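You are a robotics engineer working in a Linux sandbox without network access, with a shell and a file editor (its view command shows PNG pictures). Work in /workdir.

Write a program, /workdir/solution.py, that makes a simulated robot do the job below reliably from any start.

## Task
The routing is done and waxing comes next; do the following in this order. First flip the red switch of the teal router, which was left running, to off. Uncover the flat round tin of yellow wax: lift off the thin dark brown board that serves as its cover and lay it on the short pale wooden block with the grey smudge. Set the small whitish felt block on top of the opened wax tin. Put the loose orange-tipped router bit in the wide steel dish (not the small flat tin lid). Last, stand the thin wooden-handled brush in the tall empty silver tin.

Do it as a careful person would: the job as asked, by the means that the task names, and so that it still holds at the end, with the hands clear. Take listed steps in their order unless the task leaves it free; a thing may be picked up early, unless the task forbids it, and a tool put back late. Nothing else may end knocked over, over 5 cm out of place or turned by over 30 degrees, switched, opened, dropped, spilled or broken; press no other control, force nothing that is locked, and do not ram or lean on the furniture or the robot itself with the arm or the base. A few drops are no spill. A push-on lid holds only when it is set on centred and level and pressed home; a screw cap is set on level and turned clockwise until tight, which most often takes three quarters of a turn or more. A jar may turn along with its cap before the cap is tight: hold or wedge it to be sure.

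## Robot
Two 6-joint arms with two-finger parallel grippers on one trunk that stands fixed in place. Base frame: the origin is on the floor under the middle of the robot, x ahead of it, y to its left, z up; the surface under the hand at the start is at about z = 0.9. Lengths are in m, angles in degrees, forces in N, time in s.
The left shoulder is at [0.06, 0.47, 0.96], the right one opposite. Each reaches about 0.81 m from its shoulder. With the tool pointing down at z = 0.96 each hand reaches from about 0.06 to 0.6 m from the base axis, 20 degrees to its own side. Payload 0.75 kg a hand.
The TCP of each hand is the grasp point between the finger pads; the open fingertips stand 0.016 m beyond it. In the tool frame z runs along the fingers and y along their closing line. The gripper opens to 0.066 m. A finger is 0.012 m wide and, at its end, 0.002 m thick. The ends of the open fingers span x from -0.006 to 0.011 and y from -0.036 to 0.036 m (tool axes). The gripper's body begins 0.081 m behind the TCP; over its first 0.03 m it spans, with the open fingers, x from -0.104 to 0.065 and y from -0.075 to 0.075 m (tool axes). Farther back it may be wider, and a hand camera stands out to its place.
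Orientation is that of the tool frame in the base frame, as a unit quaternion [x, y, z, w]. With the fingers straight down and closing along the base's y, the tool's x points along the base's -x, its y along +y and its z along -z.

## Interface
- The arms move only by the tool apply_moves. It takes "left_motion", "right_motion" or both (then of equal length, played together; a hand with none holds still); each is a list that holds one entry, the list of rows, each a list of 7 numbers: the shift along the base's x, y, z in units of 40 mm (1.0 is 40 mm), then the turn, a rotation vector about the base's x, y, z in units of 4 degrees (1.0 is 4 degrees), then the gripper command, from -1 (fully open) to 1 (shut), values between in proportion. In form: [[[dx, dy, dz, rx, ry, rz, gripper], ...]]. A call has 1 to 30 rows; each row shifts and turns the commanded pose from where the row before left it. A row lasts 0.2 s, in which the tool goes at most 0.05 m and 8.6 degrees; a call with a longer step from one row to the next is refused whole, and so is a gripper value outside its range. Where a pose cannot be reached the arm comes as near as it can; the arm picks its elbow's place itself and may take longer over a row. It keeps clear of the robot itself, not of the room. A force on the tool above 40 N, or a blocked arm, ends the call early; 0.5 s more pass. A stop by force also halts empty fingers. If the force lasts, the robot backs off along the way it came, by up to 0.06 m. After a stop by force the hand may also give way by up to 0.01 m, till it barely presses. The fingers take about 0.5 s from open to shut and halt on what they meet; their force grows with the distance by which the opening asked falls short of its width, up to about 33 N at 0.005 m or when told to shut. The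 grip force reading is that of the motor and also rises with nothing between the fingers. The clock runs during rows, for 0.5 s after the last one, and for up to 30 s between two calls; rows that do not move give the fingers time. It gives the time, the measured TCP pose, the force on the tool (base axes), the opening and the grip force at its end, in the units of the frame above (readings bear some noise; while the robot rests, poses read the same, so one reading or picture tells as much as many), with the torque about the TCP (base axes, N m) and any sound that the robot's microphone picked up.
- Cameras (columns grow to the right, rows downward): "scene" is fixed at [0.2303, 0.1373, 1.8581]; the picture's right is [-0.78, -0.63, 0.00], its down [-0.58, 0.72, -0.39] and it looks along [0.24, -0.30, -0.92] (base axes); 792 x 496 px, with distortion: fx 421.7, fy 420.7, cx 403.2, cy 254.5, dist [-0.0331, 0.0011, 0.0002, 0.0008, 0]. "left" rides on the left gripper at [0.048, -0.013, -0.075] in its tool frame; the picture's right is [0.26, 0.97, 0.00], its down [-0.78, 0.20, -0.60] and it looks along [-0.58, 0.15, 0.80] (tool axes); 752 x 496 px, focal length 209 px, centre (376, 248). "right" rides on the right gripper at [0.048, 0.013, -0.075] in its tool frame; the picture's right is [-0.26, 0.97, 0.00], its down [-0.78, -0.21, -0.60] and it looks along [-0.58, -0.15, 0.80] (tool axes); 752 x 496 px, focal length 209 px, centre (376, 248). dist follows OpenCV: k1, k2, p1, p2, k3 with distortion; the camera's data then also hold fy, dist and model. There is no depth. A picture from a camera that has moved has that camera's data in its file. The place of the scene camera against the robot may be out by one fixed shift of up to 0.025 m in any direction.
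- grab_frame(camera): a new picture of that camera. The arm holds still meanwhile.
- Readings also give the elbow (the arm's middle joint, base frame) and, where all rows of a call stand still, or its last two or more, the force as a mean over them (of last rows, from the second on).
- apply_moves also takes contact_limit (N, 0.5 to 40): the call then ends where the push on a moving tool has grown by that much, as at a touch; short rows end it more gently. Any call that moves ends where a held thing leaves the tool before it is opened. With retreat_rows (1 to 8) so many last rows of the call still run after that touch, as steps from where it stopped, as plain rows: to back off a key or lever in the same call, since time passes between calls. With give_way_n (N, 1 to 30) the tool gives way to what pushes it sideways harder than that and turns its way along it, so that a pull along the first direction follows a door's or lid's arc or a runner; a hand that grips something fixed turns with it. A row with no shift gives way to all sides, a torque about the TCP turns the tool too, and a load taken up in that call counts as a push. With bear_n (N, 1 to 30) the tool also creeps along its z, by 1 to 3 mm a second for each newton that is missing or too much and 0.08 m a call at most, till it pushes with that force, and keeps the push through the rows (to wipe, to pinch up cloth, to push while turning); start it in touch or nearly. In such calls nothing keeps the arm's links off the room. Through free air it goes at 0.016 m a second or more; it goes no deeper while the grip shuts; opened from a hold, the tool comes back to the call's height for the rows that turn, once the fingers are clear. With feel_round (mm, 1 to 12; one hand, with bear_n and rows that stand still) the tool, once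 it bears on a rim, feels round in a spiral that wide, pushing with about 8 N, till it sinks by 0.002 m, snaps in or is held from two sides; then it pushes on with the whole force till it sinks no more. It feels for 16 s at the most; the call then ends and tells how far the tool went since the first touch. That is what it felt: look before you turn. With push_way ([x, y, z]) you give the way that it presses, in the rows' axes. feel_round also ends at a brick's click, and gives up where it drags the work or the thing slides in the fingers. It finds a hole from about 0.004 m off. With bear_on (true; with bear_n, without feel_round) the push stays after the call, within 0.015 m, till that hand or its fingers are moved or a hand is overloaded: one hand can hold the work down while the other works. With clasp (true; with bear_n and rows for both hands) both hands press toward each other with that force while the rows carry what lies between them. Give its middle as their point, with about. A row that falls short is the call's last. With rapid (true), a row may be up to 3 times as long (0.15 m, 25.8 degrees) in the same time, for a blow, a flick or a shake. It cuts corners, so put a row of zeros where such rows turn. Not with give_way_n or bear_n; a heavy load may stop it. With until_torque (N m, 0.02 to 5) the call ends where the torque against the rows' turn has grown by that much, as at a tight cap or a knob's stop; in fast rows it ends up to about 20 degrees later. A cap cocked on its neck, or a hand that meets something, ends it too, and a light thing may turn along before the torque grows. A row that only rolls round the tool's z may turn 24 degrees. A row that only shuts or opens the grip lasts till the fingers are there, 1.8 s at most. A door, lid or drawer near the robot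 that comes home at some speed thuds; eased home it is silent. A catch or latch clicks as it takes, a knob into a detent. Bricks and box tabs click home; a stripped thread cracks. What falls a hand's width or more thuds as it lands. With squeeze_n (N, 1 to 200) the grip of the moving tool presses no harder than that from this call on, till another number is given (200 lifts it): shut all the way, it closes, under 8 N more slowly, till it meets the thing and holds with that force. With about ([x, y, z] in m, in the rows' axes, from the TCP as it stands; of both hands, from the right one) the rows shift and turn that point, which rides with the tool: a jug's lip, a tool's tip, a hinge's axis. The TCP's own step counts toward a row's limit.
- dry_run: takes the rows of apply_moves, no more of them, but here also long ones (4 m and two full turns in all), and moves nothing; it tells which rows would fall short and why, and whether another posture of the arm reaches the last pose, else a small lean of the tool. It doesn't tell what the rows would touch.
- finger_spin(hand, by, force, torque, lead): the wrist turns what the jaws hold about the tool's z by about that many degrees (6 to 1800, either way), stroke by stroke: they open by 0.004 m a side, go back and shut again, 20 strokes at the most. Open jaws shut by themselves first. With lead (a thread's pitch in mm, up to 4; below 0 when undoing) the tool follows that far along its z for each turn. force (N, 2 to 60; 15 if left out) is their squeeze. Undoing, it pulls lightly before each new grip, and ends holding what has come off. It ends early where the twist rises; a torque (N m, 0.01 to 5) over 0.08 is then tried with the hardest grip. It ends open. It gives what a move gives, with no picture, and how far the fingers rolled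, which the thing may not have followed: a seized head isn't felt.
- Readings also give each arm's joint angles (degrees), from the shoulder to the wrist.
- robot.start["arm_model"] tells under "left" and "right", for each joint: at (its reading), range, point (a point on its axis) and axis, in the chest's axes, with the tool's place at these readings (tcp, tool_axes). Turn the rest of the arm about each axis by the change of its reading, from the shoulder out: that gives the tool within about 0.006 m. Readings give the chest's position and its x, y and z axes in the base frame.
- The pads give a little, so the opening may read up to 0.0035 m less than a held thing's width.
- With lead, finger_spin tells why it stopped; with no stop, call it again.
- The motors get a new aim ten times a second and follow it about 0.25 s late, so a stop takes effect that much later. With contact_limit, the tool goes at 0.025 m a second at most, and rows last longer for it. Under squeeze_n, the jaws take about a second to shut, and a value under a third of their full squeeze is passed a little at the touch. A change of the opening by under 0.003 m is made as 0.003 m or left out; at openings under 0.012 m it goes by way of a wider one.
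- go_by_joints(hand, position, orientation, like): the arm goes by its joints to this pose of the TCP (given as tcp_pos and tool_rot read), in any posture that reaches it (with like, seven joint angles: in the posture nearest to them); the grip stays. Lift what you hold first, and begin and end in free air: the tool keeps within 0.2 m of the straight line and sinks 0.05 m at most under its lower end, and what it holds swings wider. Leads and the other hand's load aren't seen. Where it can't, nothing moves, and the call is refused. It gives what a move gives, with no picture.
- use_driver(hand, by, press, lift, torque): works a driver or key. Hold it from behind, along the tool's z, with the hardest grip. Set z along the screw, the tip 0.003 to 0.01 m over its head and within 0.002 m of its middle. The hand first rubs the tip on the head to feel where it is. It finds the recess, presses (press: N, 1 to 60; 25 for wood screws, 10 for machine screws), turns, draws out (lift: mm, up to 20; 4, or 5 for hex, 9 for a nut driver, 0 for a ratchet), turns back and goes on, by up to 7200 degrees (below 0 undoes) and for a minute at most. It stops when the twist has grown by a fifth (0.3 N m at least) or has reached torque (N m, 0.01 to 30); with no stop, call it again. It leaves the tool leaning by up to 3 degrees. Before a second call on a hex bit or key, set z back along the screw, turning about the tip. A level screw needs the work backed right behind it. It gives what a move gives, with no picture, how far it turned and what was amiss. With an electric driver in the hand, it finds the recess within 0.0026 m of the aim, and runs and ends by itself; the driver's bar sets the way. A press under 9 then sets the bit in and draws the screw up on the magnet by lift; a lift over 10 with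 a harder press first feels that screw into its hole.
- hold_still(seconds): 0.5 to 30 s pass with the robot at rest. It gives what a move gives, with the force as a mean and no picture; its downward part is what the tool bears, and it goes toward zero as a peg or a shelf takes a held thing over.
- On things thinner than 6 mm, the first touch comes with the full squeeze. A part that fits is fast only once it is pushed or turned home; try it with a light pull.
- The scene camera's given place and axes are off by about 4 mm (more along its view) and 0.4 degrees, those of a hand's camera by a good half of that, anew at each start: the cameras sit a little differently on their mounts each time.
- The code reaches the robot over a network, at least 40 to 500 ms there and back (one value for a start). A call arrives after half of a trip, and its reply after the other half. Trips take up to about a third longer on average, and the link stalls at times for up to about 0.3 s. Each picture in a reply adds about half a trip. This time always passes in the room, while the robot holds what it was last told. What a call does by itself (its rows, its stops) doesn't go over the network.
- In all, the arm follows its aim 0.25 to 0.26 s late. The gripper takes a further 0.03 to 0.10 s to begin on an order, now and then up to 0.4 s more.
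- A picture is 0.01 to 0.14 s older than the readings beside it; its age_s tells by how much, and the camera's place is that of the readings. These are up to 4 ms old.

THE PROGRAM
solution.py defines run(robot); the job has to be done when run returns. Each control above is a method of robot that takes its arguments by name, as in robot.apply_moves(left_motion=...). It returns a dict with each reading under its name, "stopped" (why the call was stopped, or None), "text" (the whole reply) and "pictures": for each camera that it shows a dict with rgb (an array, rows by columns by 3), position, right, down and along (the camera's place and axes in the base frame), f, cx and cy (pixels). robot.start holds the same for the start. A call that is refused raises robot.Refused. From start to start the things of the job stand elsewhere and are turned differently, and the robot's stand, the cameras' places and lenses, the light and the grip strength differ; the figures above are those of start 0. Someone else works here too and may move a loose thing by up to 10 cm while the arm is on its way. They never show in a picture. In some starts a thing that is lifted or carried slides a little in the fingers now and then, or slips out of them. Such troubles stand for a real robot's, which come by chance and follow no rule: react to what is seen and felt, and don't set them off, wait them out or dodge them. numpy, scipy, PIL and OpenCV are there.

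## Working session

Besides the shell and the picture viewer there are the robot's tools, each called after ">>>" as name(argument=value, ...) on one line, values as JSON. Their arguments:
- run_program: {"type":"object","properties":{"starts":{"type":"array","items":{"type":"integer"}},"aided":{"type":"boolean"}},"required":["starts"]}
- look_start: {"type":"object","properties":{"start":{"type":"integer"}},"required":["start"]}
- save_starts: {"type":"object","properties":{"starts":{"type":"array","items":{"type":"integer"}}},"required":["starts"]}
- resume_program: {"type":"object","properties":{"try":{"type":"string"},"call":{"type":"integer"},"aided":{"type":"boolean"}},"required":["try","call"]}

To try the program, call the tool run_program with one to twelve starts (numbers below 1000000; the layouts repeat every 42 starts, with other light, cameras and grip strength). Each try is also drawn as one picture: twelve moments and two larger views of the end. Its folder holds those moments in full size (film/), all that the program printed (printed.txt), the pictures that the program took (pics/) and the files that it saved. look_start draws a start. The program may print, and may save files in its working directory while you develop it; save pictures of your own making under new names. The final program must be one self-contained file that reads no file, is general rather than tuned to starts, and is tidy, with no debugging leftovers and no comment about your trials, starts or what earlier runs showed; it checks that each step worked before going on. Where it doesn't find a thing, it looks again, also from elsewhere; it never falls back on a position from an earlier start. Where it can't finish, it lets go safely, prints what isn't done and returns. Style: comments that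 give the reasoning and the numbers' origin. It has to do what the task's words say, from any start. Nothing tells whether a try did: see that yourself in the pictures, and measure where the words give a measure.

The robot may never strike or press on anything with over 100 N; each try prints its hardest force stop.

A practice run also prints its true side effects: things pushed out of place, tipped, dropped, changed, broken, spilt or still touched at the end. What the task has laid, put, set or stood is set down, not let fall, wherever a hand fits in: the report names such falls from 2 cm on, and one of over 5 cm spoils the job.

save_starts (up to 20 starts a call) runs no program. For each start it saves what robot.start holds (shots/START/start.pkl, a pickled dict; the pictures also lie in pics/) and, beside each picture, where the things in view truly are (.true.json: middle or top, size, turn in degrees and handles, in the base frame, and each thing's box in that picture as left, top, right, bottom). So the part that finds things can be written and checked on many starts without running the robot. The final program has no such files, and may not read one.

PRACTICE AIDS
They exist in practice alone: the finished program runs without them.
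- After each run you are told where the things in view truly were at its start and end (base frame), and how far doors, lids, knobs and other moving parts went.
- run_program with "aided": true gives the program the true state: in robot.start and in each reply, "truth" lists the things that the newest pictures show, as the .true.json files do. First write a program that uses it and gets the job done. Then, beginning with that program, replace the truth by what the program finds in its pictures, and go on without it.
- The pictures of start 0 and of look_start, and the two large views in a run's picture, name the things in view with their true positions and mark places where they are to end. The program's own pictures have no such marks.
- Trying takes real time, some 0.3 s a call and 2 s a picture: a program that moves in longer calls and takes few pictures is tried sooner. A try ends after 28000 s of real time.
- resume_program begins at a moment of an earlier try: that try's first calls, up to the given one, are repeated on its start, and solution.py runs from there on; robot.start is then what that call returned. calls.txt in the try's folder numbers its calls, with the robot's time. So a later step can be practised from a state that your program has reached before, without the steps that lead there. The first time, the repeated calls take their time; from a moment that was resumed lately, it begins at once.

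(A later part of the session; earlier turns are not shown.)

```bash
cd /workdir && ./d 021.227 128 203 | grep -v route | sed 's/ q \[[^]]*\]//; s/ F \[.*//; s/ leg.*//; s/ [0-9.]*s  / /' | cut -c1-110 | head -64; echo =====; ./d 021.223 1 46 | grep -E "look|TROUBLE" | sed -E 's/ (router|board|wax tin|block|dish|tall tin|brush|felt)[?!]* [0-9.]+\/[0-9.]+ mv[0-9]+ e(\[[^]]*\])?//g' | cut -c1-100
```

```text
129 t276 look right tall tin? 0.00/0.0 mv0 e[10 -7  0] brush 0.61/0.2 mv2 e[  4 -16   4] 
130 t276 look scene tall tin 0.69/0.7 mv2 e[ 8 -7  0] brush 0.47/0.7 mv6 e[  6 -14   5] 
130 leave  right cost 1.4 az 56 tilt 87 into tall tin
131   reach x1 miss 2.0 [ 1.4  0.5 -0.8]
132   reach x1 miss 2.4 [-1.6 -0.3 -1.1]
133 t283 look right tall tin? 0.00/0.0 mv0 e[ 8 -7  0] brush 0.64/0.2 mv2 e[  7 -14   4] 
134 t283 look scene tall tin 0.53/0.7 mv29 e[-17  -6   0] brush 0.39/0.7 mv5 e[  8 -12   3] 
135   reach x1 miss 0.7 [-0.   0.3  0. ]
136 t287 look right tall tin? 0.00/0.0 mv0 e[-17  -6   0] brush 0.75/0.2 mv3 e[  8 -13   4] 
137 t287 look scene tall tin 0.55/0.6 mv3 e[-15  -5   1] brush 0.45/0.7 mv3 e[  8 -14   3] 
137 leave  right cost 2.9 az 78 tilt 95 into tall tin
139 t290 look right tall tin? 0.00/0.0 mv0 e[-15  -5   1] brush 0.65/0.2 mv4 e[  7 -14   2] 
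140 t290 look scene tall tin 0.49/0.9 mv2 e[-14  -5   1] brush? 0.11/0.9 mv0 e[  7 -14   2] 
140 leave  right cost 2.4 az 65 tilt 97 into tall tin
142   reach x2 miss 2.5 [ 0.3 -0.8  1.7]
143   reach x1 miss 42.0 [-2.4 -2.3 38.2]
144   reach x1 miss 43.3 [  0.5   4.1 -39.5]
146 t304 look right tall tin? 0.00/0.0 mv0 e[-14  -5   1] brush? 0.24/0.2 mv2 e[  5 -16 -31] 
147 t304 look scene tall tin 0.52/0.8 mv1 e[-13  -4   1] brush? 0.18/0.9 mv0 e[  5 -16 -32] 
147 leave  right cost 1.4 az 66 tilt 97 into tall tin
147   reach x0 miss 3.1 [-0.6 -2.4  1.1] F 
148   reach x1 miss 40.4 [-2.  -2.5 36.9]
149   reach x1 miss 39.6 [  0.    2.4 -36.4]
151 t313 look right tall tin? 0.00/0.0 mv0 e[-13  -4   1] brush? 0.26/0.2 mv3 e[  5 -16 -31] 
152 t313 look scene tall tin 0.54/0.8 mv2 e[-13  -4   1] brush 0.40/1.0 mv22 e[ 10  -5 -29] 
152 leave  right cost 1.3 az 65 tilt 86 into tall tin
153   reach x1 miss 2.0 [-0.2 -1.  -1. ]
154   reach x1 miss 22.8 [-2.   2.1 20.6]
155   reach x1 miss 23.9 [  1.1  -2.2 -21.9]
155 TROUBLE the brush cannot be brought down on the tall tin
157 t331 look scene board 0.93/1.0 mv0 e[ 9 -1  0] block 0.60/0.7 mv0 e[ 9 -1  0] tall tin 0.84/1.0 mv16 e[ 6 
158 t331 look right brush 0.77/0.4 mv45 e[  0 -10   1] 
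158 leave  right cost 8.2 az 71 tilt 86 into tall tin
158 leave  right cost 0.4 az -83 tilt 14 into bench
160 t339 look right brush 0.77/0.5 mv5 e[ 4 -9  0] 
160 leave  right cost 11.1 az 71 tilt 86 into tall tin
160 leave  right cost 0.7 az -82 tilt 14 into bench
161   reach x1 miss 3.9 [ 1.1  2.9 -1.1]
162   reach x1 miss 2.2 [-1.2 -0.6 -1.6]
163 t344 look right brush 0.77/0.5 mv4 e[ 4 -7  2] 
164   reach x1 miss 2.4 [-0.   0.7  2. ]
166   reach x1 miss 2.0 [ 1.6  0.1 -0.5]
168 t352 look right brush 0.89/1.0 mv4 e[ 5 -7  1] 
170 t357 look scene board 0.93/1.0 mv0 e[ 9 -1  0] block 0.59/0.7 mv0 e[ 9 -1  1] tall tin 0.85/1.0 mv1 e[ 6 -
170 pick brush right cost 0.7 az 102 tilt 16 into tall tin
172 t364 look right brush 0.79/1.0 mv3 e[ 4 -7  1] 
172 pick brush right cost 0.9 az 106 tilt 17 into tall tin
175   reach x2 miss 3.4 [ 1.3 -0.6  2.6]
176 t369 look right brush 0.79/1.0 mv1 e[ 4 -7  1] 
179   reach x3 miss 3.6 [ 0.3 -1.   2.9]
180   shut 14.0
181   reach x1 miss 8.1 [-2.8  2.7 -6.1]
182   reach x1 miss 3.4 [-0.8  1.3 -2.5]
183 t379 look right brush 0.71/0.3 mv3 e[ 4 -6 -1] 
183 leave  right cost 0.3 az -21 tilt 74 into tall tin
185 t386 look right tall tin 0.70/0.4 mv2 e[ 5 -4  0] brush 0.38/0.3 mv4 e[ 7 -4  0] 
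185 leave  right cost 0.6 az -21 tilt 74 into tall tin
187 t389 look right tall tin? 0.00/0.0 mv0 e[ 5 -4  0] brush 0.48/0.3 mv4 e[ 8 -7  0] 
188 t389 look scene tall tin? 0.72/0.1 mv0 e[ 5 -4  0] brush 0.34/0.8 mv3 e[ 8 -6  1] 
188 leave  right cost 0.6 az -19 tilt 75 into tall tin
188   reach x0 miss 3.5 [ 1.6 -0.   1.2] F 
190   reach x2 miss 1.9 [ 0.4  0.5 -1.5]
191 t396 look right tall tin? 0.00/0.0 mv0 e[ 5 -4  0] brush 0.47/0.2 mv4 e[ 8 -6 -1] 
192 t396 look scene tall tin 0.72/0.6 mv2 e[ 6 -5  0] brush 0.33/0.9 mv4 e[10 -6  0] 
=====
  3 t6 look scene 9.1s  tall tin 0.
  5 t19 look left 0.7s  UNKNOWN ['bit']
  8 t27 look right 0.6s  UNKNOWN ['bit']
 10 t32 look scene 0.6s [5 
 11 t32 look scene 0.3s  UNKNOWN ['bit']
 13 t38 look left 0.3s  UNKNOWN ['bit']
 16 t46 look right 0.2s  UNKNOWN ['bit']
 19 t55 look left 0.3s  UNKNOWN ['bit']
 22 t66 look right 0.3s  UNKNOWN ['bit']
 25 t75 look left 0.3s  UNKNOWN ['bit']
 28 t84 look right 0.2s  UNKNOWN ['bit']
 30 t86 look right 0.3s  UNKNOWN ['bit']
 33 t97 look left 0.3s  UNKNOWN ['bit']
 36 t109 look right 0.2s  UNKNOWN ['bit']
 36 TROUBLE the bit is nowhere to be seen
 38 t114 look scene 0.5s  UNKNOWN ['bit']
 40 t119 look left 0.8s  UNKNOWN ['bit']
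 43 t128 look right 0.7s  bit 0.54/1.0 mv99 e[6 3 0] 
 45 t134 look scene 0.6s  
```

```bash
cd /workdir && ls && wc -l src/* && cat src/f_arms.py
```

```text
build.py
cal.py
cal2.py
cd.py
colst.py
crop.py
cz.py
d
dd
dv.py
e1.py
ed.py
ex1.py
ex2.py
ex3.py
ex4.py
explore_head.py
fb.py
final_v1.py
fing.py
fing2.py
fl.py
fr.py
ft.py
ft2.py
geo.py
gp.py
grid.py
jl.py
kin.py
la.py
lay.py
m1.py
mc.py
mont.py
nd.py
o1.txt
o2.txt
outl.py
pics
rect.py
rl.py
rp.py
runs
rv.py
rv2.py
sheet.py
shots
sl.py
sol.py
sol_old.py
sol_t.py
solution.py
src
src_bak1
src_bak2
src_bak3
start0
t0.py
t1.py
t2.py
t3.py
t4.py
t5.py
t6.py
t7.py
t8.py
tab.py
tb.py
tmove.py
tp.py
tplan.py
tr.py
ts.py
v
zoom.py
   136 src/a_geometry.py
   162 src/b_shapes.py
   246 src/c_seeing.py
   393 src/d_belief.py
   403 src/e_planner.py
   109 src/f_arms.py
   348 src/g_job.py
    91 src/z_dev.py
  1888 total
# ---------------------------------------------------------------- moving

class Trouble(Exception):
    """Something did not go as planned."""


ROW_UNITS = np.array([0.04] * 3 + [4 * DEG] * 3)
BRISK, STEADY, GENTLE = 0.75, 0.35, 0.14                # paces, as shares of the longest step a row may take


def play_and_droop(joints):
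    """How far short of its command friction stops each joint, and how far the arm's weight turns it on.

    Measured by stepping each joint to and fro. At the shoulder both grow with the wrist's reach.
    """
    reach = UPPER_ARM * np.sin(joints[1] + CRANK) + FOREARM * np.sin(joints[1] + joints[2])
    return np.array([[0.1, 0.48 + 1.45 * reach, 0.5, 0.12, 0.18, 0.1], [0, 3.1 * reach, 0.3, 0, 0, 0]]) * DEG


def row_share(steps):
    return np.maximum(length(steps[:, :3]) / 0.05, length(steps[:, 3:]) / (8.6 * DEG))


class Arms:
    """Turns ways in true joints into rows that make up for the joints' errors and play."""

    def __init__(self, robot, belief, planner):
        self.robot, self.belief, self.planner = robot, belief, planner
        self.slack = {side: np.zeros(6) for side in SIDES}      # where each command stands in the play, -1 to 1
        self.clicked = False
        self.jaws = {side: -1.0 for side in SIDES}

    def send(self, side, steps):
        rows = np.c_[steps / ROW_UNITS, np.full(len(steps), self.jaws[side])]
        reply = self.robot.apply_moves(**{side + '_motion': [rows.tolist()]})
        self.belief.read(reply)
        self.clicked |= 'click' in reply['text']
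        if reply['stopped']:
            self.slack[side] = np.zeros(6)
            raise Trouble(reply['stopped'])

    def set_jaws(self, side, opening):
        jaws = 1 - 2 * opening / WIDEST
        if jaws != self.jaws[side]:
            self.jaws[side] = jaws
            self.send(side, np.zeros((2, 6)))

    def follow(self, side, waypoints, pace):
        """Go through these joints, easing in and out."""
        corners = np.vstack([self.belief.joints[side], waypoints - self.belief.errors[side][:6]])
        way = np.vstack([np.linspace(a, b, 20, endpoint=False) for a, b in zip(corners, corners[1:])] + [corners[-1]])
        tools = tool_at(side, way)
        joint_share = np.abs(np.diff(way, axis=0)).max(1) / (12 * DEG)      # nor does any joint turn much faster
        sizes = np.maximum(row_share(step_between(tools[:-1], tools[1:])), joint_share)
        marks = np.r_[0, np.cumsum(sizes + 1e-9)]
        count = int(marks[-1] / pace) + 3
        speeds = np.minimum(np.minimum(np.arange(count), np.arange(count)[::-1]) + 0.5, 2)
        way = np.stack([np.interp(np.r_[0, np.cumsum(speeds)] / speeds.sum(), marks / marks[-1], q) for q in way.T], -1)
        slack = [self.slack[side]]
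        for step in np.diff(way, axis=0):       # a joint that turns back by 0.1 degrees has its play taken up
            slack.append(np.clip(slack[-1] + 2 * step / (0.1 * DEG), -1, 1))
        play, droop = np.moveaxis([play_and_droop(joints) for joints in way], 1, 0)
        aims = tool_at(side, way + play * slack - droop)
        steps = step_between(aims[:-1], aims[1:])
        parts = np.ceil(row_share(steps) / 0.97 + 1e-9).astype(int)
        steps = np.repeat(steps / parts[:, None], parts, 0)
        self.slack[side] = slack[-1]
        for rows in np.array_split(steps, (len(steps) + 29) // 30):
            self.send(side, rows)

    def reach(self, side, tool, pace=GENTLE, within=0.002, tries=3):
        """Go straight to a tool pose, and correct what is left; returns how far off it stays."""
        for _ in range(tries):
            here = self.belief.where(side)
            if apart(here, tool) > within:
                joints = self.planner.joints(side, bend(here, np.outer([0.25, 0.5, 0.75, 1], step_between(here, tool))))
                if not smooth(np.vstack([self.belief.true_joints(side), joints])):
                    raise Trouble('the arm has no straight way there')
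                self.follow(side, joints, pace)
            miss = apart(self.belief.where(side), tool)
            if miss > 0.012:        # more than friction explains: pushing on would only press harder
                break
        return miss

    def press_till_click(self, side, lowest):
        """Move the command on downwards, about 5 N at a time, and a last time after the click; then take it back."""
        step, count = np.array([[0, 0, -0.0025, 0, 0, 0]] * 2), 0
        while count < 7 and self.belief.where(side)[2, 3] > lowest:
            count, done = count + 1, self.clicked
            self.send(side, step)
            if done:
                break
        self.send(side, -step * count)

    def travel(self, side, goal):
        """Go to these joints by a free way, with whatever the hand holds."""
        belief = self.belief
        if length((goal - belief.true_joints(side)) * SWING) > 0.004:
            waypoints, gap = self.planner.route(side, goal)
            if gap < -0.001:
                raise Trouble('no free way for the %s arm' % side)
            self.follow(side, waypoints, BRISK if gap > ROOM else STEADY)

    def park(self, *sides):
        for side in sides or SIDES:
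            if length((PARK - self.belief.true_joints(side)) * SWING) > 0.06:
                self.travel(side, PARK)
```

```bash
cd /workdir && cat src/g_job.py
```

```text
# ---------------------------------------------------------------- the job

OTHER = {'left': 'right', 'right': 'left'}
# Spots on the bench at which the hands look to survey it; the first of each side covers its half.
SURVEY = {side: shift([0.5, 0.42, 0.62, 0.6, 0.4], -sign * np.array([0.2, 0, 0.3, 0.1, 0.35]), BENCH)[:, :3, 3]
          for side, sign in SIDES.items()}
ATTEMPTS = 8
# A grasp that costs more than this has only millimetres to spare. The felt, which slides well, is then drawn out first.
CORNERED = 7


class Job:
    def __init__(self, robot):
        self.robot = robot
        self.belief = Belief(robot.start)
        self.planner = Planner(self.belief)
        self.arms = Arms(robot, self.belief, self.planner)
        self.view = None
        self.drags = 0
        self.alarms = Counter()         # how often each destination has seemed to move
        self.fallen = set()             # things that have slipped out of the fingers

    # ---- looking

    def look(self, camera, *wanted, everywhere=False):
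        """Take a picture and learn from it; whether it shows the first of the wanted things."""
        picture = self.robot.grab_frame(camera=camera)['pictures'][camera]
        self.view, seen = self.belief.observe(camera, picture, wanted, everywhere)
        return bool(wanted) and wanted[0] in seen

    def go(self, side, joints):
        self.arms.park(OTHER[side])
        self.arms.travel(side, joints)

    def look_at(self, side, point, *wanted, everywhere=False):
        joints = self.planner.viewpoint(side, point)
        if joints is None or self.belief.load(side):
            return False
        self.arms.set_jaws(side, WIDEST)
        self.go(side, joints)
        return self.look(side, *wanted, everywhere=everywhere)

    def overview(self, *wanted, everywhere=False):
        self.arms.park()
        seen = self.look('scene', *wanted, everywhere=everywhere)
        self.belief.map_bench(self.view)
        return seen

    def survey(self):
        """Find the things from above, and tie each arm to them by a look of its own."""
        self.overview(*SHAPES)
        self.find('router')
        for side in SIDES:
            self.look_at(side, SURVEY[side][0], *SHAPES)
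        self.overview(*SHAPES)
        for name in SHAPES:         # all of them have to be steered round from the start
            self.find(name)
        return True

    def find(self, name):
        """Make sure that a thing's place is known: look round where it was, then all over the bench."""
        belief = self.belief
        if belief.knows(name):
            return
        if name in belief.poses:
            point = belief.where(name)[:3, 3]
            for side in sorted(SIDES, key=lambda side: length(point - shoulder(side))):
                if self.look_at(side, point, name):
                    return
        if self.overview(name, everywhere=True):
            return
        for spots in zip(*SURVEY.values()):
            for side, point in zip(SIDES, spots):
                if self.look_at(side, point, name, everywhere=True):
                    return
        belief.refuted.clear()      # one of the places that were ruled out may have been right after all
        raise Trouble('the %s is nowhere to be seen' % name)

    def close_in(self, name, station, plan):
        """Go to just short of a station and look, planning anew till the plan holds from close by."""
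        if station is NOWHERE:      # it may have been seen wrongly, so it is looked at anew
            self.belief.missing.add(name)
            self.find(name)
        for _ in range(5):
            if station is NOWHERE:
                raise Trouble('no hand can get at the %s' % name)
            side = station.side
            self.go(side, self.planner.joints(side, station.tool @ shift(z=-STAND_OFF)))
            self.arms.set_jaws(side, WIDEST)
            if not self.look(side, name):
                self.belief.refute(name)
                raise Trouble('the %s is not where it was' % name)
            before, station = station, plan(station)
            if station.side == side and apart(station.tool, before.tool) < 0.015:
                return station
        raise Trouble('the %s does not keep still' % name)

    def home_in(self, name, station):
        """Come to 30 mm from a station and look once more; the station's tool pose as it then is."""
        pose = self.belief.where(name)
        self.arms.reach(station.side, station.tool @ shift(z=-0.03), STEADY, within=0.003, tries=2)
        if not self.look(station.side, name) or apart(self.belief.where(name), pose) > 0.012:
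            raise Trouble('the %s has moved' % name)
        return self.belief.where(name) @ inv(pose) @ station.tool

    def back_off(self, side):
        """Draw the empty hand back along its fingers, as far as the arm allows, and open it."""
        tools = self.belief.where(side) @ shift(z=-STAND_OFF * np.array([1, 0.7, 0.4]))
        for tool in tools[np.isfinite(strain(self.planner.joints(side, tools)))][:1]:
            self.arms.reach(side, tool, STEADY, tries=1)
        self.arms.set_jaws(side, WIDEST)

    # ---- the switch

    def switch_is_off(self):
        """By the last picture: whether red shows where the paddle's end is when it is right down."""
        self.view.blockers = [body for body in self.view.blockers if body[0] != 'router']
        end = PADDLE_OFF.spots[0][PADDLE_OFF.spots[0][:, 0] < -0.053]
        return (self.view.share_of('red', place(self.belief.where('router'), end)) or 0) > 0.6

    def switch_off(self):
        belief, arms = self.belief, self.arms
        self.find('router')
        station = self.close_in('router', self.planner.flip(), self.planner.flip)
        if self.switch_is_off():
            return True
        side = station.side
        arms.set_jaws(side, 0)
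        tool = self.home_in('router', station)
        if arms.reach(side, tool) > 0.007:
            raise Trouble('the fingertips did not get over the switch')
        arms.clicked = False
        arms.reach(side, shift(*station.leg) @ tool, tries=1)
        # A stiff switch presses the router down on its springs, by up to 14 mm, before it goes over.
        arms.press_till_click(side, tool[2, 3] + station.leg[2] - 0.012)
        belief.shapes['router'][-1] = PADDLE_OFF
        self.back_off(side)
        return self.look(side, 'router') and self.switch_is_off()

    # ---- taking and leaving things

    def slide_out(self, name):
        """Slide a cornered thing into the open; False if there is no way to."""
        def plan(like=None):
            return self.planner.drag(name, like)

        station = plan()
        if station is NOWHERE:
            return False
        self.drags += 1
        station = self.close_in(name, station, plan)
        self.arms.set_jaws(station.side, 0)
        tool = self.home_in(name, station)
        if self.arms.reach(station.side, tool) > 0.007:
            raise Trouble('the fingertips did not get on to the %s' % name)
        # The arm gives about 1 mm for each newton, so this presses with 7 N. It lets up again at the end.
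        way = np.outer([0, 0.25, 0.5, 0.75, 1, 1], station.leg) - np.outer([1, 1, 1, 1, 1, 0], 0.007 * UP)
        self.belief.handled.add(name)
        self.arms.follow(station.side, self.planner.joints(station.side, shift(*way.T) @ tool), GENTLE)
        self.belief.put(name, shift(*station.leg) @ self.belief.where(name), RESTING_SPREAD)
        self.back_off(station.side)
        if not self.look(station.side, name):
            self.belief.missing.add(name)
        return True

    def take(self, name):
        """Grip a thing and lift it; False if it had to be slid out of a corner first."""
        belief, arms, planner = self.belief, self.arms, self.planner

        def plan(like=None):
            return planner.choose(name, lambda targets, into: planner.pick(name, targets, into, like))

        station = plan()
        awkward = station.cost > CORNERED + 4 * self.drags or belief.where(name)[2, 2] < 0.9
        if (station is NOWHERE or name == 'felt' and awkward) and self.slide_out(name):
            return False
        station = self.close_in(name, station, plan)
        side = station.side
        arms.set_jaws(side, GAPE[name])
        tool = self.home_in(name, station)
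        if arms.reach(side, tool) > 0.007:
            raise Trouble('the fingers did not get round the %s' % name)
        belief.handled.add(name)
        arms.set_jaws(side, 0)
        excess = belief.opening[side] - WIDTH[name]
        if not -0.007 < excess < 0.01:      # it reads up to 3.5 mm too small, and a thing held askew is wider
            belief.refute(name)
            raise Trouble('the fingers missed the %s' % name)
        hand, pose = belief.where(side), belief.where(name)
        if name == 'bit':       # round, so any spin will do: the one that has its y along the closing line
            pose = pose @ turn('z', np.arctan2(-pose[:3, 0] @ hand[:3, 1], pose[:3, 1] @ hand[:3, 1]))
        grip = inv(hand) @ pose
        spread = HELD_SPREAD + np.abs(step_between(grip, squared(grip))) / 2
        belief.put(name, hand @ (grip if excess > 0.0025 else squared(grip)), spread, side)
        for corner, pace in zip(station.leg, (GENTLE, STEADY)):
            arms.reach(side, shift(*corner) @ tool, pace, tries=1)
        return True

    def watch(self, side, name, into):
        """Look at a load and where it is to go, from the hand or else from above; False if that is seen to be gone."""
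        belief = self.belief
        # After three alarms it is the hand's own shadow that deceives, and the looks with the hand away are trusted.
        if into == 'bench' or self.alarms[into] >= 3:
            self.look(side, name)
            return True
        before = belief.where(into)[:3, 3]
        if not self.look(side, into, name):
            self.look('scene', into)
        self.alarms[into] += into in belief.missing or length(belief.where(into)[:3, 3] - before) > 0.015
        return into not in belief.missing

    def lower(self, name, station):
        """Bring a load to 12 mm over its place and look a last time; if that has gone, lift it again."""
        arms, side, alarms = self.arms, station.side, self.alarms[station.into]
        near, far = (shift(*corner) @ station.tool for corner in station.leg)
        arms.reach(side, far, within=0.004, tries=2)
        if arms.reach(side, near, within=0.003, tries=2) < 0.015:
            self.watch(side, name, station.into)
            if self.alarms[station.into] == alarms:
                return True
        arms.reach(side, far, STEADY, tries=1)
        return False

    def leave(self, name, choose):
        """Carry a held thing to where it is to go, following that if it is moved, and set it down."""
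        belief, arms, planner = self.belief, self.arms, self.planner
        side = belief.holder[name]

        def plan(like=None):
            if belief.opening[side] < 0.003:
                raise Trouble('the %s has slipped out' % name)
            grip = belief.poses[name]
            station = choose(name, lambda targets, into: planner.leave(side, name, grip, targets, into, like))
            if station is NOWHERE:
                raise Trouble('the %s cannot be set down as it is held' % name)
            return station

        self.look(side, name)
        station = plan()
        if station.into != 'bench':
            self.go(side, planner.peek(station, name))
            if not self.watch(side, name, station.into):
                raise Trouble('the %s is not where it was' % station.into)
            station = plan(station)
        for _ in range(5):
            self.go(side, planner.joints(side, shift(*station.leg[1]) @ station.tool))
            if not self.watch(side, name, station.into):
                raise Trouble('the %s has been moved' % station.into)
            before, station = station, plan(station)
            if apart(station.tool, before.tool) < 0.015 and self.lower(name, station):
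                break
        else:
            raise Trouble('the %s cannot be brought down on the %s' % (name, station.into))
        # Aiming 2 mm too low sets the thing down for certain, with a few newtons.
        arms.reach(side, shift(z=-0.002) @ station.tool, within=0.006, tries=2)
        belief.put(name, belief.where(name), LOOSE_SPREAD)
        if station.into == 'tall tin':
            belief.shapes['tall tin'] = FILLED_TIN
        arms.set_jaws(side, GAPE[name])
        self.back_off(side)
        if not self.look(side, name):
            belief.missing.add(name)

    def in_place(self, name):
        """Whether a thing was seen, since it was let go, resting well inside its destination."""
        belief = self.belief
        if not belief.knows(name) or name in belief.holder or name not in belief.handled:
            return False
        pose, destination = belief.where(name), belief.where(DESTINATION[name])
        x, y, z = (inv(destination) @ pose)[:3, 3]
        if name == 'board':
            return abs(x) < 0.065 and abs(y) < 0.02 and abs(z - 0.016) < 0.006
        if name == 'felt':
            return np.hypot(x, y) < 0.022 and abs(z - 0.025) < 0.008
        if name == 'bit':       # its head is on the dish's floor
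            return length((pose @ shift(z=0.02) - destination)[:2, 3]) < 0.064
        foot = (pose @ shift(-0.086) - destination)[:3, 3]
        return pose[2, 0] > 0.7 and length(foot[:2]) < 0.034 and foot[2] < -0.02

    def transfer(self, name):
        belief = self.belief
        self.overview(name, *SHAPES)
        self.find(name)
        if self.in_place(name) and name not in self.fallen:
            return True
        self.fallen.discard(name)       # even if it fell into place, it gets one try at being set down properly
        self.find(DESTINATION[name])
        if name in belief.holder or self.take(name):
            self.leave(name, self.planner.choose)
        return self.in_place(name)

    # ---- keeping at it

    def recover(self):
        """After trouble, free each hand that holds nothing, so that the step can begin anew."""
        belief, arms = self.belief, self.arms
        for side in SIDES:
            name = belief.load(side)
            if name and belief.opening[side] > 0.003:
                continue
            if name:        # it has slipped out, and lies somewhere below
                belief.put(name, shift(*belief.where(name)[:2, 3]) @ RESTS[name][-1][0], RESTING_SPREAD)
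                belief.missing.add(name)
                self.fallen.add(name)
            elif belief.opening[side] > 0.003 and arms.jaws[side] == 1:       # shut on something, where it lies
                arms.set_jaws(side, min(WIDEST, belief.opening[side] + 0.025))
            if self.planner.gaps(side, belief.true_joints(side), belief.opening[side]).min() < ROOM:
                self.back_off(side)
            arms.set_jaws(side, WIDEST)

    def persist(self, step, *details):
        """Do a step again and again till it tells that it has worked; whether it did."""
        troubled = False
        for attempt in range(ATTEMPTS):
            self.planner.whim = 0.5 * attempt
            try:
                if troubled:
                    self.recover()
                troubled = False
                if step(*details):
                    return True
            except (Trouble, self.robot.Refused, np.linalg.LinAlgError) as trouble:
                print('Trouble:', trouble)
                troubled = True
        return False

    def clear_away(self):
        """Set down on the bench whatever is still held, and take the hands away."""
        def on_the_bench(name, plan):
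            return plan(self.planner.stopovers(name, goals(name, self.belief.where(DESTINATION[name]))), 'bench')

        self.recover()
        for name in filter(None, map(self.belief.load, SIDES)):
            self.leave(name, on_the_bench)
        self.arms.park()
        return True


def run(robot):
    job = Job(robot)
    steps = [('find the things', job.survey), ('switch the router off', job.switch_off)]
    steps += [('move the %s to the %s' % pair, job.transfer, pair[0]) for pair in DESTINATION.items()]
    # Later steps may have disturbed earlier ones, so each thing is looked at once more with the hands away.
    steps += [('check the %s' % name, job.transfer, name) for name in DESTINATION]
    while steps and job.persist(*steps[0][1:]):
        steps.pop(0)
    job.persist(job.clear_away)
    print('Not done: ' + ', '.join(step[0] for step in steps) if steps else 'All done.')
```

```bash
cd /workdir && cat src/d_belief.py
```

```text
# ---------------------------------------------------------------- what the robot believes

def resting(name, on=BENCH, poses=np.eye(4)):
    """The poses moved up or down till the thing just touches a surface this high."""
    return shift(z=on - place(poses, SKINS[name])[..., 2].min(-1)) @ poses


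DESTINATION = {'board': 'block', 'felt': 'wax tin', 'bit': 'dish', 'brush': 'tall tin'}      # in the task's order
WAX_TOP, BLOCK_TOP, DISH_FLOOR, TIN_FLOOR = BENCH + np.array([0.03, 0.02, 0.012, 0.003])
BIT_LYING, BIT_HEADFIRST = turn('y', 90 * DEG), turn('y', 180 * DEG)
# How each thing may rest: (pose, how many degrees it may be turned either way, what it lies on).
# The router is only looked for with its switch towards the robot, where a hand can work it.
RESTS = {
    'router': [(resting('router'), 60, None)],
    'board': [(resting('board', WAX_TOP), 90, 'wax tin'), (resting('board', BLOCK_TOP), 90, 'block'),
              (resting('board'), 90, None)],
    'wax tin': [(resting('wax tin'), 0, None)],
    'block': [(resting('block'), 90, None)],
    'dish': [(resting('dish'), 0, None)],
    'tall tin': [(resting('tall tin'), 0, None)],
    'bit': [(resting('bit'), 0, None), (resting('bit', DISH_FLOOR, BIT_LYING), 180, 'dish'),
            (resting('bit', DISH_FLOOR, BIT_HEADFIRST), 0, 'dish'), (resting('bit', BENCH, BIT_HEADFIRST), 0, None),
            (resting('bit', BENCH, BIT_LYING), 180, None)],
    'brush': [(resting('brush'), 180, None)],
    'felt': [(resting('felt'), 90, None), (resting('felt', WAX_TOP), 90, 'wax tin'),
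             *[(resting('felt', BENCH, turn(axis, 90 * DEG)), 90, None) for axis in 'xy']],      # on edge
}
# The match (View.match) under which a thing has gone, and the least one for a thing where it is
# expected, for a new find, and for not searching further. Bare bench gives about 0.1, a clear view 0.7.
GONE, STILL_THERE, FOUND, SURE = 0.23, 0.3, 0.42, 0.62

# Spreads (x, y, z, then turns about them). The cameras' and joints' come from the robot's
# description and from fits of calibration pictures: the wrist's readings are the worst.
SCENE_SPREAD = [0.014] * 3 + [0.5 * DEG] * 3
MOUNT_SPREAD = [0.0015, 0.0015, 0.003] + [0.3 * DEG] * 3
ARM_SPREAD = [0.7 * DEG] * 3 + [2.5 * DEG] * 3 + [0.003] * 3        # six joints, then the whole arm's shift
ARM_DRIFT = [0.1 * DEG] * 3 + [0.35 * DEG] * 3 + [0.0007] * 3       # their change with a new posture
RESTING_SPREAD = [0.004, 0.004, 0.0004, 0.2 * DEG, 0.2 * DEG, 6 * DEG]
RESTING_DRIFT = [0.0004, 0.0004, 0, 0, 0, 0.2 * DEG]
ANEW_SPREAD = [0.04, 0.04, 0.0004, 0.2 * DEG, 0.2 * DEG, 6 * DEG]
LOOSE_SPREAD = [0.003, 0.003, 0.002, 3 * DEG, 3 * DEG, 4 * DEG]       # just let go
TUMBLED_SPREAD = [0.01, 0.01, 0.01, 30 * DEG, 15 * DEG, 8 * DEG]
NUDGED_SPREAD = [0.003, 0.003, 0.0003, 0, 0, 3 * DEG]
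# In the tool's axes: the pads fix a thing along their closing line, but it may slide and swing between them.
HELD_SPREAD = [0.003, 0.0007, 0.003, 1.5 * DEG, 5 * DEG, 1.5 * DEG]
MAP_CORNER, MAP_CELL, MAP_SHAPE = np.array([0.15, -0.7]), 0.005, (170, 280)
CLUTTER_TOP = BENCH + 0.05          # the other tools on the bench lie lower than this


def camera_pose(picture):
    axes = Rotation.from_matrix(np.array([picture['right'], picture['down'], picture['along']]).T)
    return pose_of(picture['position'], axes.as_matrix())


def read_tool(reply, side):
    return pose_of(reply[side + '_tcp_pos'], Rotation.from_quat(reply[side + '_tool_rot']).as_matrix())


class Belief:
    """Poses of cameras and things and the errors of the arms' readings, with their joint covariance."""

    def __init__(self, start):
        self.random = np.random.default_rng(0)
        self.slots, size = {}, 0
        for item in ['scene', 'left camera', 'right camera', *SIDES, *SHAPES]:
            self.slots[item] = slice(size, size + (9 if item in SIDES else 6))
            size = self.slots[item].stop
        self.covariance, self.no_change = np.zeros((size, size)), np.zeros(size)
        self.poses = {'scene': camera_pose(start['pictures']['scene'])}     # in the holder's axes, if held
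        self.holder = {}
        self.shapes = {name: list(solids) for name, solids in SHAPES.items()}
        self.missing = set()            # things that were not where they were last seen
        self.refuted = []               # (name, pose) where a close look did not find a thing
        self.handled = set()            # things that may no longer lie as they were left for the robot
        self.errors = {side: np.zeros(9) for side in SIDES}
        self.clutter = np.ones(MAP_SHAPE[::-1])     # from each cell of the bench to the nearest unknown thing
        self.inland = np.ones(MAP_SHAPE[::-1])      # and to the bench's edge
        self.bare = np.zeros(MAP_SHAPE[::-1], bool)
        self.joints, self.opening, self.mount, self.bench_colour = {}, {}, {}, {}
        self.read(start)
        self.last_look = dict(self.joints)
        self.forget('scene', SCENE_SPREAD)
        for side in SIDES:
            self.mount[side] = inv(read_tool(start, side)) @ camera_pose(start['pictures'][side])
            self.poses[side + ' camera'], self.holder[side + ' camera'] = self.mount[side], side
            self.forget(side + ' camera', MOUNT_SPREAD)
            self.forget(side, ARM_SPREAD)

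    def read(self, reply):
        """Take in the arms' readings; the tool's pose is given finer than the joints' angles."""
        for side in SIDES:
            self.joints[side] = joints_for(side, read_tool(reply, side))
            self.opening[side] = reply[side + '_opening']

    def true_joints(self, side):
        return self.joints[side] + self.errors[side][:6]

    def where(self, item, change=None):
        """The pose of a thing, a camera or (by its side) a tool in the base frame."""
        change = self.no_change if change is None else change
        own = change[self.slots[item]]
        if item in SIDES:
            return shift(*(self.errors[item] + own)[6:]) @ tool_at(item, self.true_joints(item) + own[:6])
        pose = bend(self.poses[item], own)
        return self.where(self.holder[item], change) @ pose if item in self.holder else pose

    def things(self):
        return [name for name in SHAPES if name in self.poses]

    def knows(self, name):
        return name in self.poses and name not in self.missing

    def load(self, side):
        return next((name for name in SHAPES if self.holder.get(name) == side), None)

    def doubt(self, item, spread):
        self.covariance[self.slots[item], self.slots[item]] += np.diag(np.square(spread))

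    def forget(self, item, spread):
        self.covariance[self.slots[item]] = self.covariance[:, self.slots[item]] = 0
        self.doubt(item, spread)

    def put(self, name, pose, spread, holder=None):
        """Start afresh with a thing at this pose, free or in a hand."""
        self.holder.pop(name, None)
        self.missing.discard(name)
        self.poses[name] = inv(self.where(holder)) @ pose if holder else pose
        if holder:
            self.holder[name] = holder
        self.forget(name, spread)

    def refute(self, name):
        self.missing.add(name)
        self.refuted.append((name, self.where(name)))

    def changed(self, change):
        """A copy of this belief with its state changed by so much."""
        other = copy.copy(self)
        other.errors = {side: errors + change[self.slots[side]] for side, errors in self.errors.items()}
        other.poses = {item: bend(pose, change[self.slots[item]]) for item, pose in self.poses.items()}
        other.holder, other.missing, other.covariance = dict(self.holder), set(self.missing), self.covariance.copy()
        return other

    def blockers(self, camera):
        bodies = [(name, solid, self.where(name)) for name in self.things() if self.knows(name)
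                  for solid in self.shapes[name]]
        for side in SIDES:
            tool = self.where(side)
            bodies += [(side, FINGERS[s], tool @ shift(y=s * self.opening[side] / 2)) for s in FINGERS]
            bodies += [(side, solid, tool) for solid in PALM + [CAMERA_BODY] * (camera != side + ' camera')]
            bodies += [(side, solid, pose) for solid, pose in zip(LINKS, links(side, self.true_joints(side)))]
        return bodies

    def aim(self, view):
        """Bring what the view knows of its camera and of the things in line with this belief."""
        view.pose, view.blockers, view.held = self.where(view.camera), self.blockers(view.camera), set(self.holder)

    def map_bench(self, view):
        """Note where the scene camera shows bare bench, and where things that have no model."""
        self.aim(view)
        _, pixels, shown = view.plan_view(BENCH, MAP_CORNER, MAP_SHAPE, MAP_CELL, None)
        bare = likeness(sample(view.colours, pixels), 'bench') > 0.03
        self.bare = ndimage.binary_closing(bare & (shown > 0), iterations=2)
        core = np.argwhere(ndimage.binary_opening(self.bare, np.ones((12, 12))))
        if len(core):       # the bench is convex, whatever stands on it
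            top = cv2.fillConvexPoly(np.zeros(self.bare.shape, np.uint8), cv2.convexHull(np.int32(core[:, ::-1])), 1)
            self.inland = ndimage.distance_transform_edt(top) * MAP_CELL
        # Specks under 25 mm are grain, dog holes and the known things' fringes. What reaches the
        # map's near side is the floor and the robot, which lie lower than the bench.
        parts, _ = ndimage.label(ndimage.binary_opening(~bare & (shown > 0), np.ones((5, 5))))
        clutter = (parts > 0) & ~np.isin(parts, parts[:, :10])
        if clutter.any():
            self.clutter = ndimage.distance_transform_edt(~clutter) * MAP_CELL

    def mapped(self, grid, points):
        cells = np.clip(np.round((points[..., :2] - MAP_CORNER) / MAP_CELL).astype(int), 0, np.array(MAP_SHAPE) - 1)
        return grid[cells[..., 1], cells[..., 0]]

    def clutter_distance(self, points):
        return np.maximum(self.mapped(self.clutter, points), points[..., 2] - CLUTTER_TOP)

    def slopes(self, item):
        """How the item's pose (six numbers) follows each number of the state."""
        slopes, pose = np.zeros((6, len(self.no_change))), self.where(item)
        for owner in filter(None, (item, self.holder.get(item))):
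            for i in range(self.slots[owner].start, self.slots[owner].stop):
                slopes[:, i] = step_between(pose, self.where(item, np.eye(len(self.no_change))[i] * 1e-5)) / 1e-5
        return slopes

    def predict(self, view, outlines, slopes, change):
        """The outlines' pixels and normals, the pixels' slopes by the state, and each point's weight."""
        view.pose = self.where(view.camera, change)
        parts = []
        for item, (points, tangents) in outlines.items():
            pose = self.where(item, change)
            pixels, normals = view.trace(pose, points, tangents)
            points = place(pose, points)
            by_point = np.stack([view.pixels(points + step) - pixels for step in np.eye(3) * 1e-5], -1) / 1e-5
            by_item, by_camera = (np.concatenate([by_point, np.cross((points - origin[:3, 3])[:, None], by_point)], -1)
                                  for origin in (pose, view.pose))
            # An edge is good to 0.4 px and its model to 0.4 mm. Points on one thing share such errors,
            # so they never count for more than 20 independent ones.
            error = np.hypot(0.4, 0.0004 * view.focal[0] / length(points - view.pose[:3, 3]))
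            parts.append((pixels, normals, by_item @ slopes[item] - by_camera @ slopes[view.camera],
                          min(1, 20 / len(points)) / error ** 2))
        return [np.concatenate(part) for part in zip(*parts)]

    def roughly(self, view, outlines, slopes, change):
        """Where edges may lie many pixels off, draw states at random and home in on the best ones."""
        pixels, normals, by_state, weights = self.predict(view, outlines, slopes, change)
        some = slice(None, None, len(pixels) // 300 + 1)
        pixels, normals, by_state, weights = pixels[some], normals[some], by_state[some], weights[some]
        values, vectors = np.linalg.eigh(self.covariance)
        root = vectors * np.sqrt(np.maximum(values, 0))
        _, sizes, ways = np.linalg.svd(np.einsum('ij,ijk->ik', normals, by_state) @ root, full_matrices=False)
        sizes = sizes / np.sqrt(len(pixels))
        if sizes[0] < 1:
            return change
        root = root @ ways[sizes > 0.5].T        # only the ways of erring that show as half a pixel or more
        moves = (by_state @ root).astype(np.float32)
        mean, spread = np.zeros(root.shape[1]), np.eye(root.shape[1]) * 1.3
        for blur in (2.5, 2.0, 1.5, 1.0):
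            field = cv2.GaussianBlur(view.edges, (0, 0), blur)
            draws = mean + self.random.standard_normal((2500, len(mean))) @ spread
            found = sample(field, pixels + np.einsum('ijk,lk->lij', moves, draws.astype(np.float32), optimize=True))
            score = dot(found, doubled(normals)) @ weights / weights.sum() - 0.002 * dot(draws, draws)
            best = draws[np.argsort(-score)[:25]]
            mean = best[0]
            spread = np.linalg.cholesky((best - mean).T @ (best - mean) / 50 + 0.003 * np.eye(len(mean))).T
        return change + root @ mean

    def fit(self, view, outlines, change=None, search=True):
        """The change of the state that lays the outlines on the picture's edges, and the new covariance."""
        outlines = {item: outline for item, outline in outlines.items() if len(outline[0]) >= 8}
        change, covariance = self.no_change if change is None else change, self.covariance
        if not outlines:
            return change, covariance
        slopes = {item: self.slopes(item) for item in [view.camera, *outlines]}
        if search:
            change = self.roughly(view, outlines, slopes, change)
        for reach in (4, 3, 2, 2, 1.5):
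            pixels, normals, by_state, weights = self.predict(view, outlines, slopes, change)
            off, distinct = view.nearest_edges(pixels, normals, reach)
            by_state = np.einsum('ij,ijk->ik', normals, by_state)
            wanted, left = off + by_state @ change, off * 0.5
            for _ in range(3):      # edges that the rest disagree with lose their say
                say = weights * distinct / (1 + (left / (0.4 * reach)) ** 2)
                after = np.linalg.solve(np.eye(len(change)) + covariance @ (by_state.T * say) @ by_state, covariance)
                change = after @ (by_state.T @ (say * wanted))
                left = wanted - by_state @ change
        return change, (after + after.T) / 2

    def commit(self, view, change, covariance):
        other = self.changed(change)
        self.errors, self.poses, self.covariance = other.errors, other.poses, covariance
        self.aim(view)

    def outlines(self, view, names):
        self.aim(view)
        return {name: view.outline(name, self.shapes[name], self.where(name))[:2] for name in names}

    def plausible(self, view, name, pose, support):
        """A thing lies on its support, or with bench round it, and not inside another thing."""
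        if support and self.knows(support) and length((self.where(support) - pose)[:2, 3]) > 0.085:
            return False
        skin = place(pose, SKINS[name])
        around = skin[:, :2] + 0.02 * unit(skin[:, :2] - pose[:2, 3]) + 0.02 * np.sign(skin[:, :2] - pose[:2, 3])
        bare = view.share_of('bench', np.c_[around, np.full(len(around), BENCH)])
        if not support and bare is not None and bare < 0.4:
            return False
        # The dish's bright rims would pass for the edges of any round thing, so only the bit is looked for in it.
        return self.clearance(name, pose, filled=support != 'dish') > -0.007

    def clearance(self, name, pose, filled=False):
        """The gap from a thing at this pose to the nearest other one; negative if they overlap."""
        skin = place(pose, SKINS[name])
        others = [other for other in self.things() if other != name and self.knows(other) and other not in self.holder]
        return min([solid.distance(place(inv(self.where(other)), skin), filled).min()
                    for other in others for solid in self.shapes[other]] + [self.clutter_distance(skin).min()])

    def credence(self, view, name, pose):
        """How far a find here is to be trusted. Look-alikes match about three quarters as well as the real thing."""
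        # From above, the head alone of a bit that has fallen over is as good as the whole of one that stands.
        balanced = name == 'bit' and name in self.handled and view.camera == 'scene' and abs(pose[2, 2]) > 0.7
        # Held felt has such faint edges that shadows can outdo them.
        slid_far = name == 'felt' and name in self.holder and apart(pose, self.where(name)) > 0.012
        refuted = sum(other == name and apart(pose, at) < 0.03 for other, at in self.refuted)
        return 0.75 ** (2 * balanced + slid_far + refuted)

    def best_of(self, view, name, poses, spread):
        """Fit a thing alone from each of these poses; the best match and its pose."""
        best, trial = (0.0, None), self.changed(self.no_change)
        trial.covariance[:] = 0
        for pose in poses:
            trial.put(name, pose, spread, self.holder.get(name))
            change, _ = trial.fit(view, {name: view.outline(name, self.shapes[name], pose)[:2]}, search=False)
            pose = trial.where(name, change)
            match, share = view.match(name, self.shapes[name], pose)
            # A glimpse proves less than a full view: a few edges match anywhere by chance.
            match *= min(1, 0.4 + share) * (share > 0.25) * self.credence(view, name, pose)
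            best = max(best, (match, pose), key=lambda pair: pair[0])
        return best

    def brush_stands(self, view):
        """Whether the tall tin's mouth shows wood: a tenth of it or more does with the brush in it, else none."""
        if 'brush' in self.holder or 'brush' not in self.handled or not self.knows('tall tin'):
            return False
        angle, radius = combinations(np.arange(0, 360, 10) * DEG, 0.03 * np.sqrt(np.arange(0.05, 1, 0.1)))
        mouth = place(self.where('tall tin'), shift(radius * np.cos(angle), radius * np.sin(angle), 0.044)[:, :3, 3])
        return view.shows(mouth, 'brush').mean() > 0.5 and (view.share_of('beech', mouth, 'brush') or 0) > 0.06

    def scatter(self, view, name, pose, spread):
        """Poses that fit the picture, by ever smaller random steps (in the thing's own axes) from the best so far."""
        poses = pose[None]
        for scale in (1, 0.4, 0.15):
            steps = self.random.standard_normal((2400, 6)) * spread * scale
            poses = poses.repeat(len(steps) // len(poses), 0) @ bend(np.eye(4), steps)
            lowered = resting(name, BENCH, poses)
            poses = view.sift(self.shapes[name], np.where(lowered[:, 2:3, 3:] > poses[:, 2:3, 3:], lowered, poses))
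        return poses

    def search(self, view, name, everywhere):
        """The best match of a thing, and its pose: in the hand, near where it was, or all over the bench."""
        self.aim(view)
        if name in self.holder:     # pushed against something, a long thing slides a long way through the pads
            spread = [0.009 + 0.3 * SKINS[name][:, 0].max(), 0.0007, 0.009, 1.5 * DEG, 12 * DEG, 1.5 * DEG]
            return self.best_of(view, name, self.scatter(view, name, self.where(name), spread), HELD_SPREAD)
        if name == 'wax tin' and name not in self.poses:    # told from the dish of yellow glue by its cover
            if not self.knows('board'):
                return 0.0, None
            area = self.where('board')[:2, 3] + [[-0.04], [0.04]]
        elif everywhere or name not in self.poses:
            area = WORK_AREA
        else:       # the other worker moves things by up to 0.1 m
            area = self.where(name)[:2, 3] + [[-0.14], [0.14]]
        if name in ('felt', 'bit', 'brush'):    # farther out no hand can grasp them, and look-alikes lie there
            area = np.minimum(area, [0.7, np.inf])
        finds = [(pose, support) for rest, span, support in RESTS[name][:None if name in self.handled else 1]
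                 for pose in view.candidates(name, self.shapes[name], rest, span, area) if view.suits(pose)]
        best = self.best_of(view, name, [pose for pose, support in finds if self.plausible(view, name, pose, support)],
                            RESTING_SPREAD)
        if best[0] < SURE and name in self.handled and view.camera != 'scene':
            # A thing that has fallen may lean on another, and the bit may point any way. Only a close look tells.
            seeds = [self.where(name)] + [pose for pose, _ in finds[:1]] + ([best[1]] if best[0] else [])
            poses = [pose for seed in seeds for pose in self.scatter(view, name, seed, TUMBLED_SPREAD)[:2]
                     if -0.008 < self.clearance(name, pose) < (np.inf if name == 'bit' else 0.008)]
            match, pose = self.best_of(view, name, poses, LOOSE_SPREAD)
            best = (match, pose) if match > max(best[0], FOUND) + 0.08 else best
        return best

    def observe(self, camera, picture, wanted=(), everywhere=False):
        """Learn from a picture, and search it for the wanted things. Returns the view and what it shows."""
        if camera in SIDES:
            side, camera = camera, camera + ' camera'
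            self.joints[side] = joints_for(side, camera_pose(picture) @ inv(self.mount[side]))
            self.doubt(side, np.multiply(ARM_DRIFT, min(1, 0.2 + length(self.joints[side] - self.last_look[side]))))
            self.last_look[side] = self.joints[side]
        view = View(picture, camera, self.where(camera), self.blockers(camera), self.bench_colour.get(camera))
        self.bench_colour[camera] = view.bench
        if camera != 'scene' and self.opening[side] > 0.06:
            self.commit(view, *self.fit(view, {side: finger_edges(self.opening[side])}))
        for name in self.things():
            free_drift = NUDGED_SPREAD if name in wanted[:1] else RESTING_DRIFT
            self.doubt(name, HELD_SPREAD if name in self.holder else free_drift)
        known = [name for name in self.things() if self.knows(name) and view.suits(self.where(name))]
        change = self.fit(view, self.outlines(view, known))[0].copy()
        guess, seen = self.changed(change), []
        for name in SHAPES:
            guess.aim(view)
            holder = self.holder.get(name)
            match, share = view.match(name, self.shapes[name], guess.where(name)) if name in known else (0, 0)
            in_doubt = name in wanted and (everywhere or not self.knows(name) or share > 0.35 and match < SURE)
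            rival, pose = guess.search(view, name, everywhere) if in_doubt else (0, None)
            # A thing that has been moved right away leaves bare bench, which matches far worse than it does.
            away = match > 0 and rival > 0 and length((pose - guess.where(name))[:3, 3]) > 0.06
            if rival >= max(FOUND, match + 0.12, 2 * match * away):
                guess.put(name, pose, HELD_SPREAD, holder)
                # Its place on the bench is now known only through this picture, so it starts out wide open.
                self.put(name, pose, np.multiply(HELD_SPREAD, 3) if holder else ANEW_SPREAD, holder)
                self.poses[name], change[self.slots[name]] = guess.poses[name], 0
                seen.append(name)
            elif match >= STILL_THERE and share > 0.15:
                seen.append(name)
            elif in_doubt and share > 0.35 and match < GONE and not holder:
                self.missing.add(name)
        self.commit(view, *self.fit(view, guess.outlines(view, seen), change, search=False))
        if self.brush_stands(view):     # it leans any way, and from above too little of it shows for a fit
            self.put('brush', shift(*self.where('tall tin')[:2, 3]) @ resting('brush', TIN_FLOOR, turn('y', -90 * DEG)),
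                     LOOSE_SPREAD)
            seen.append('brush')
        return view, seen
```

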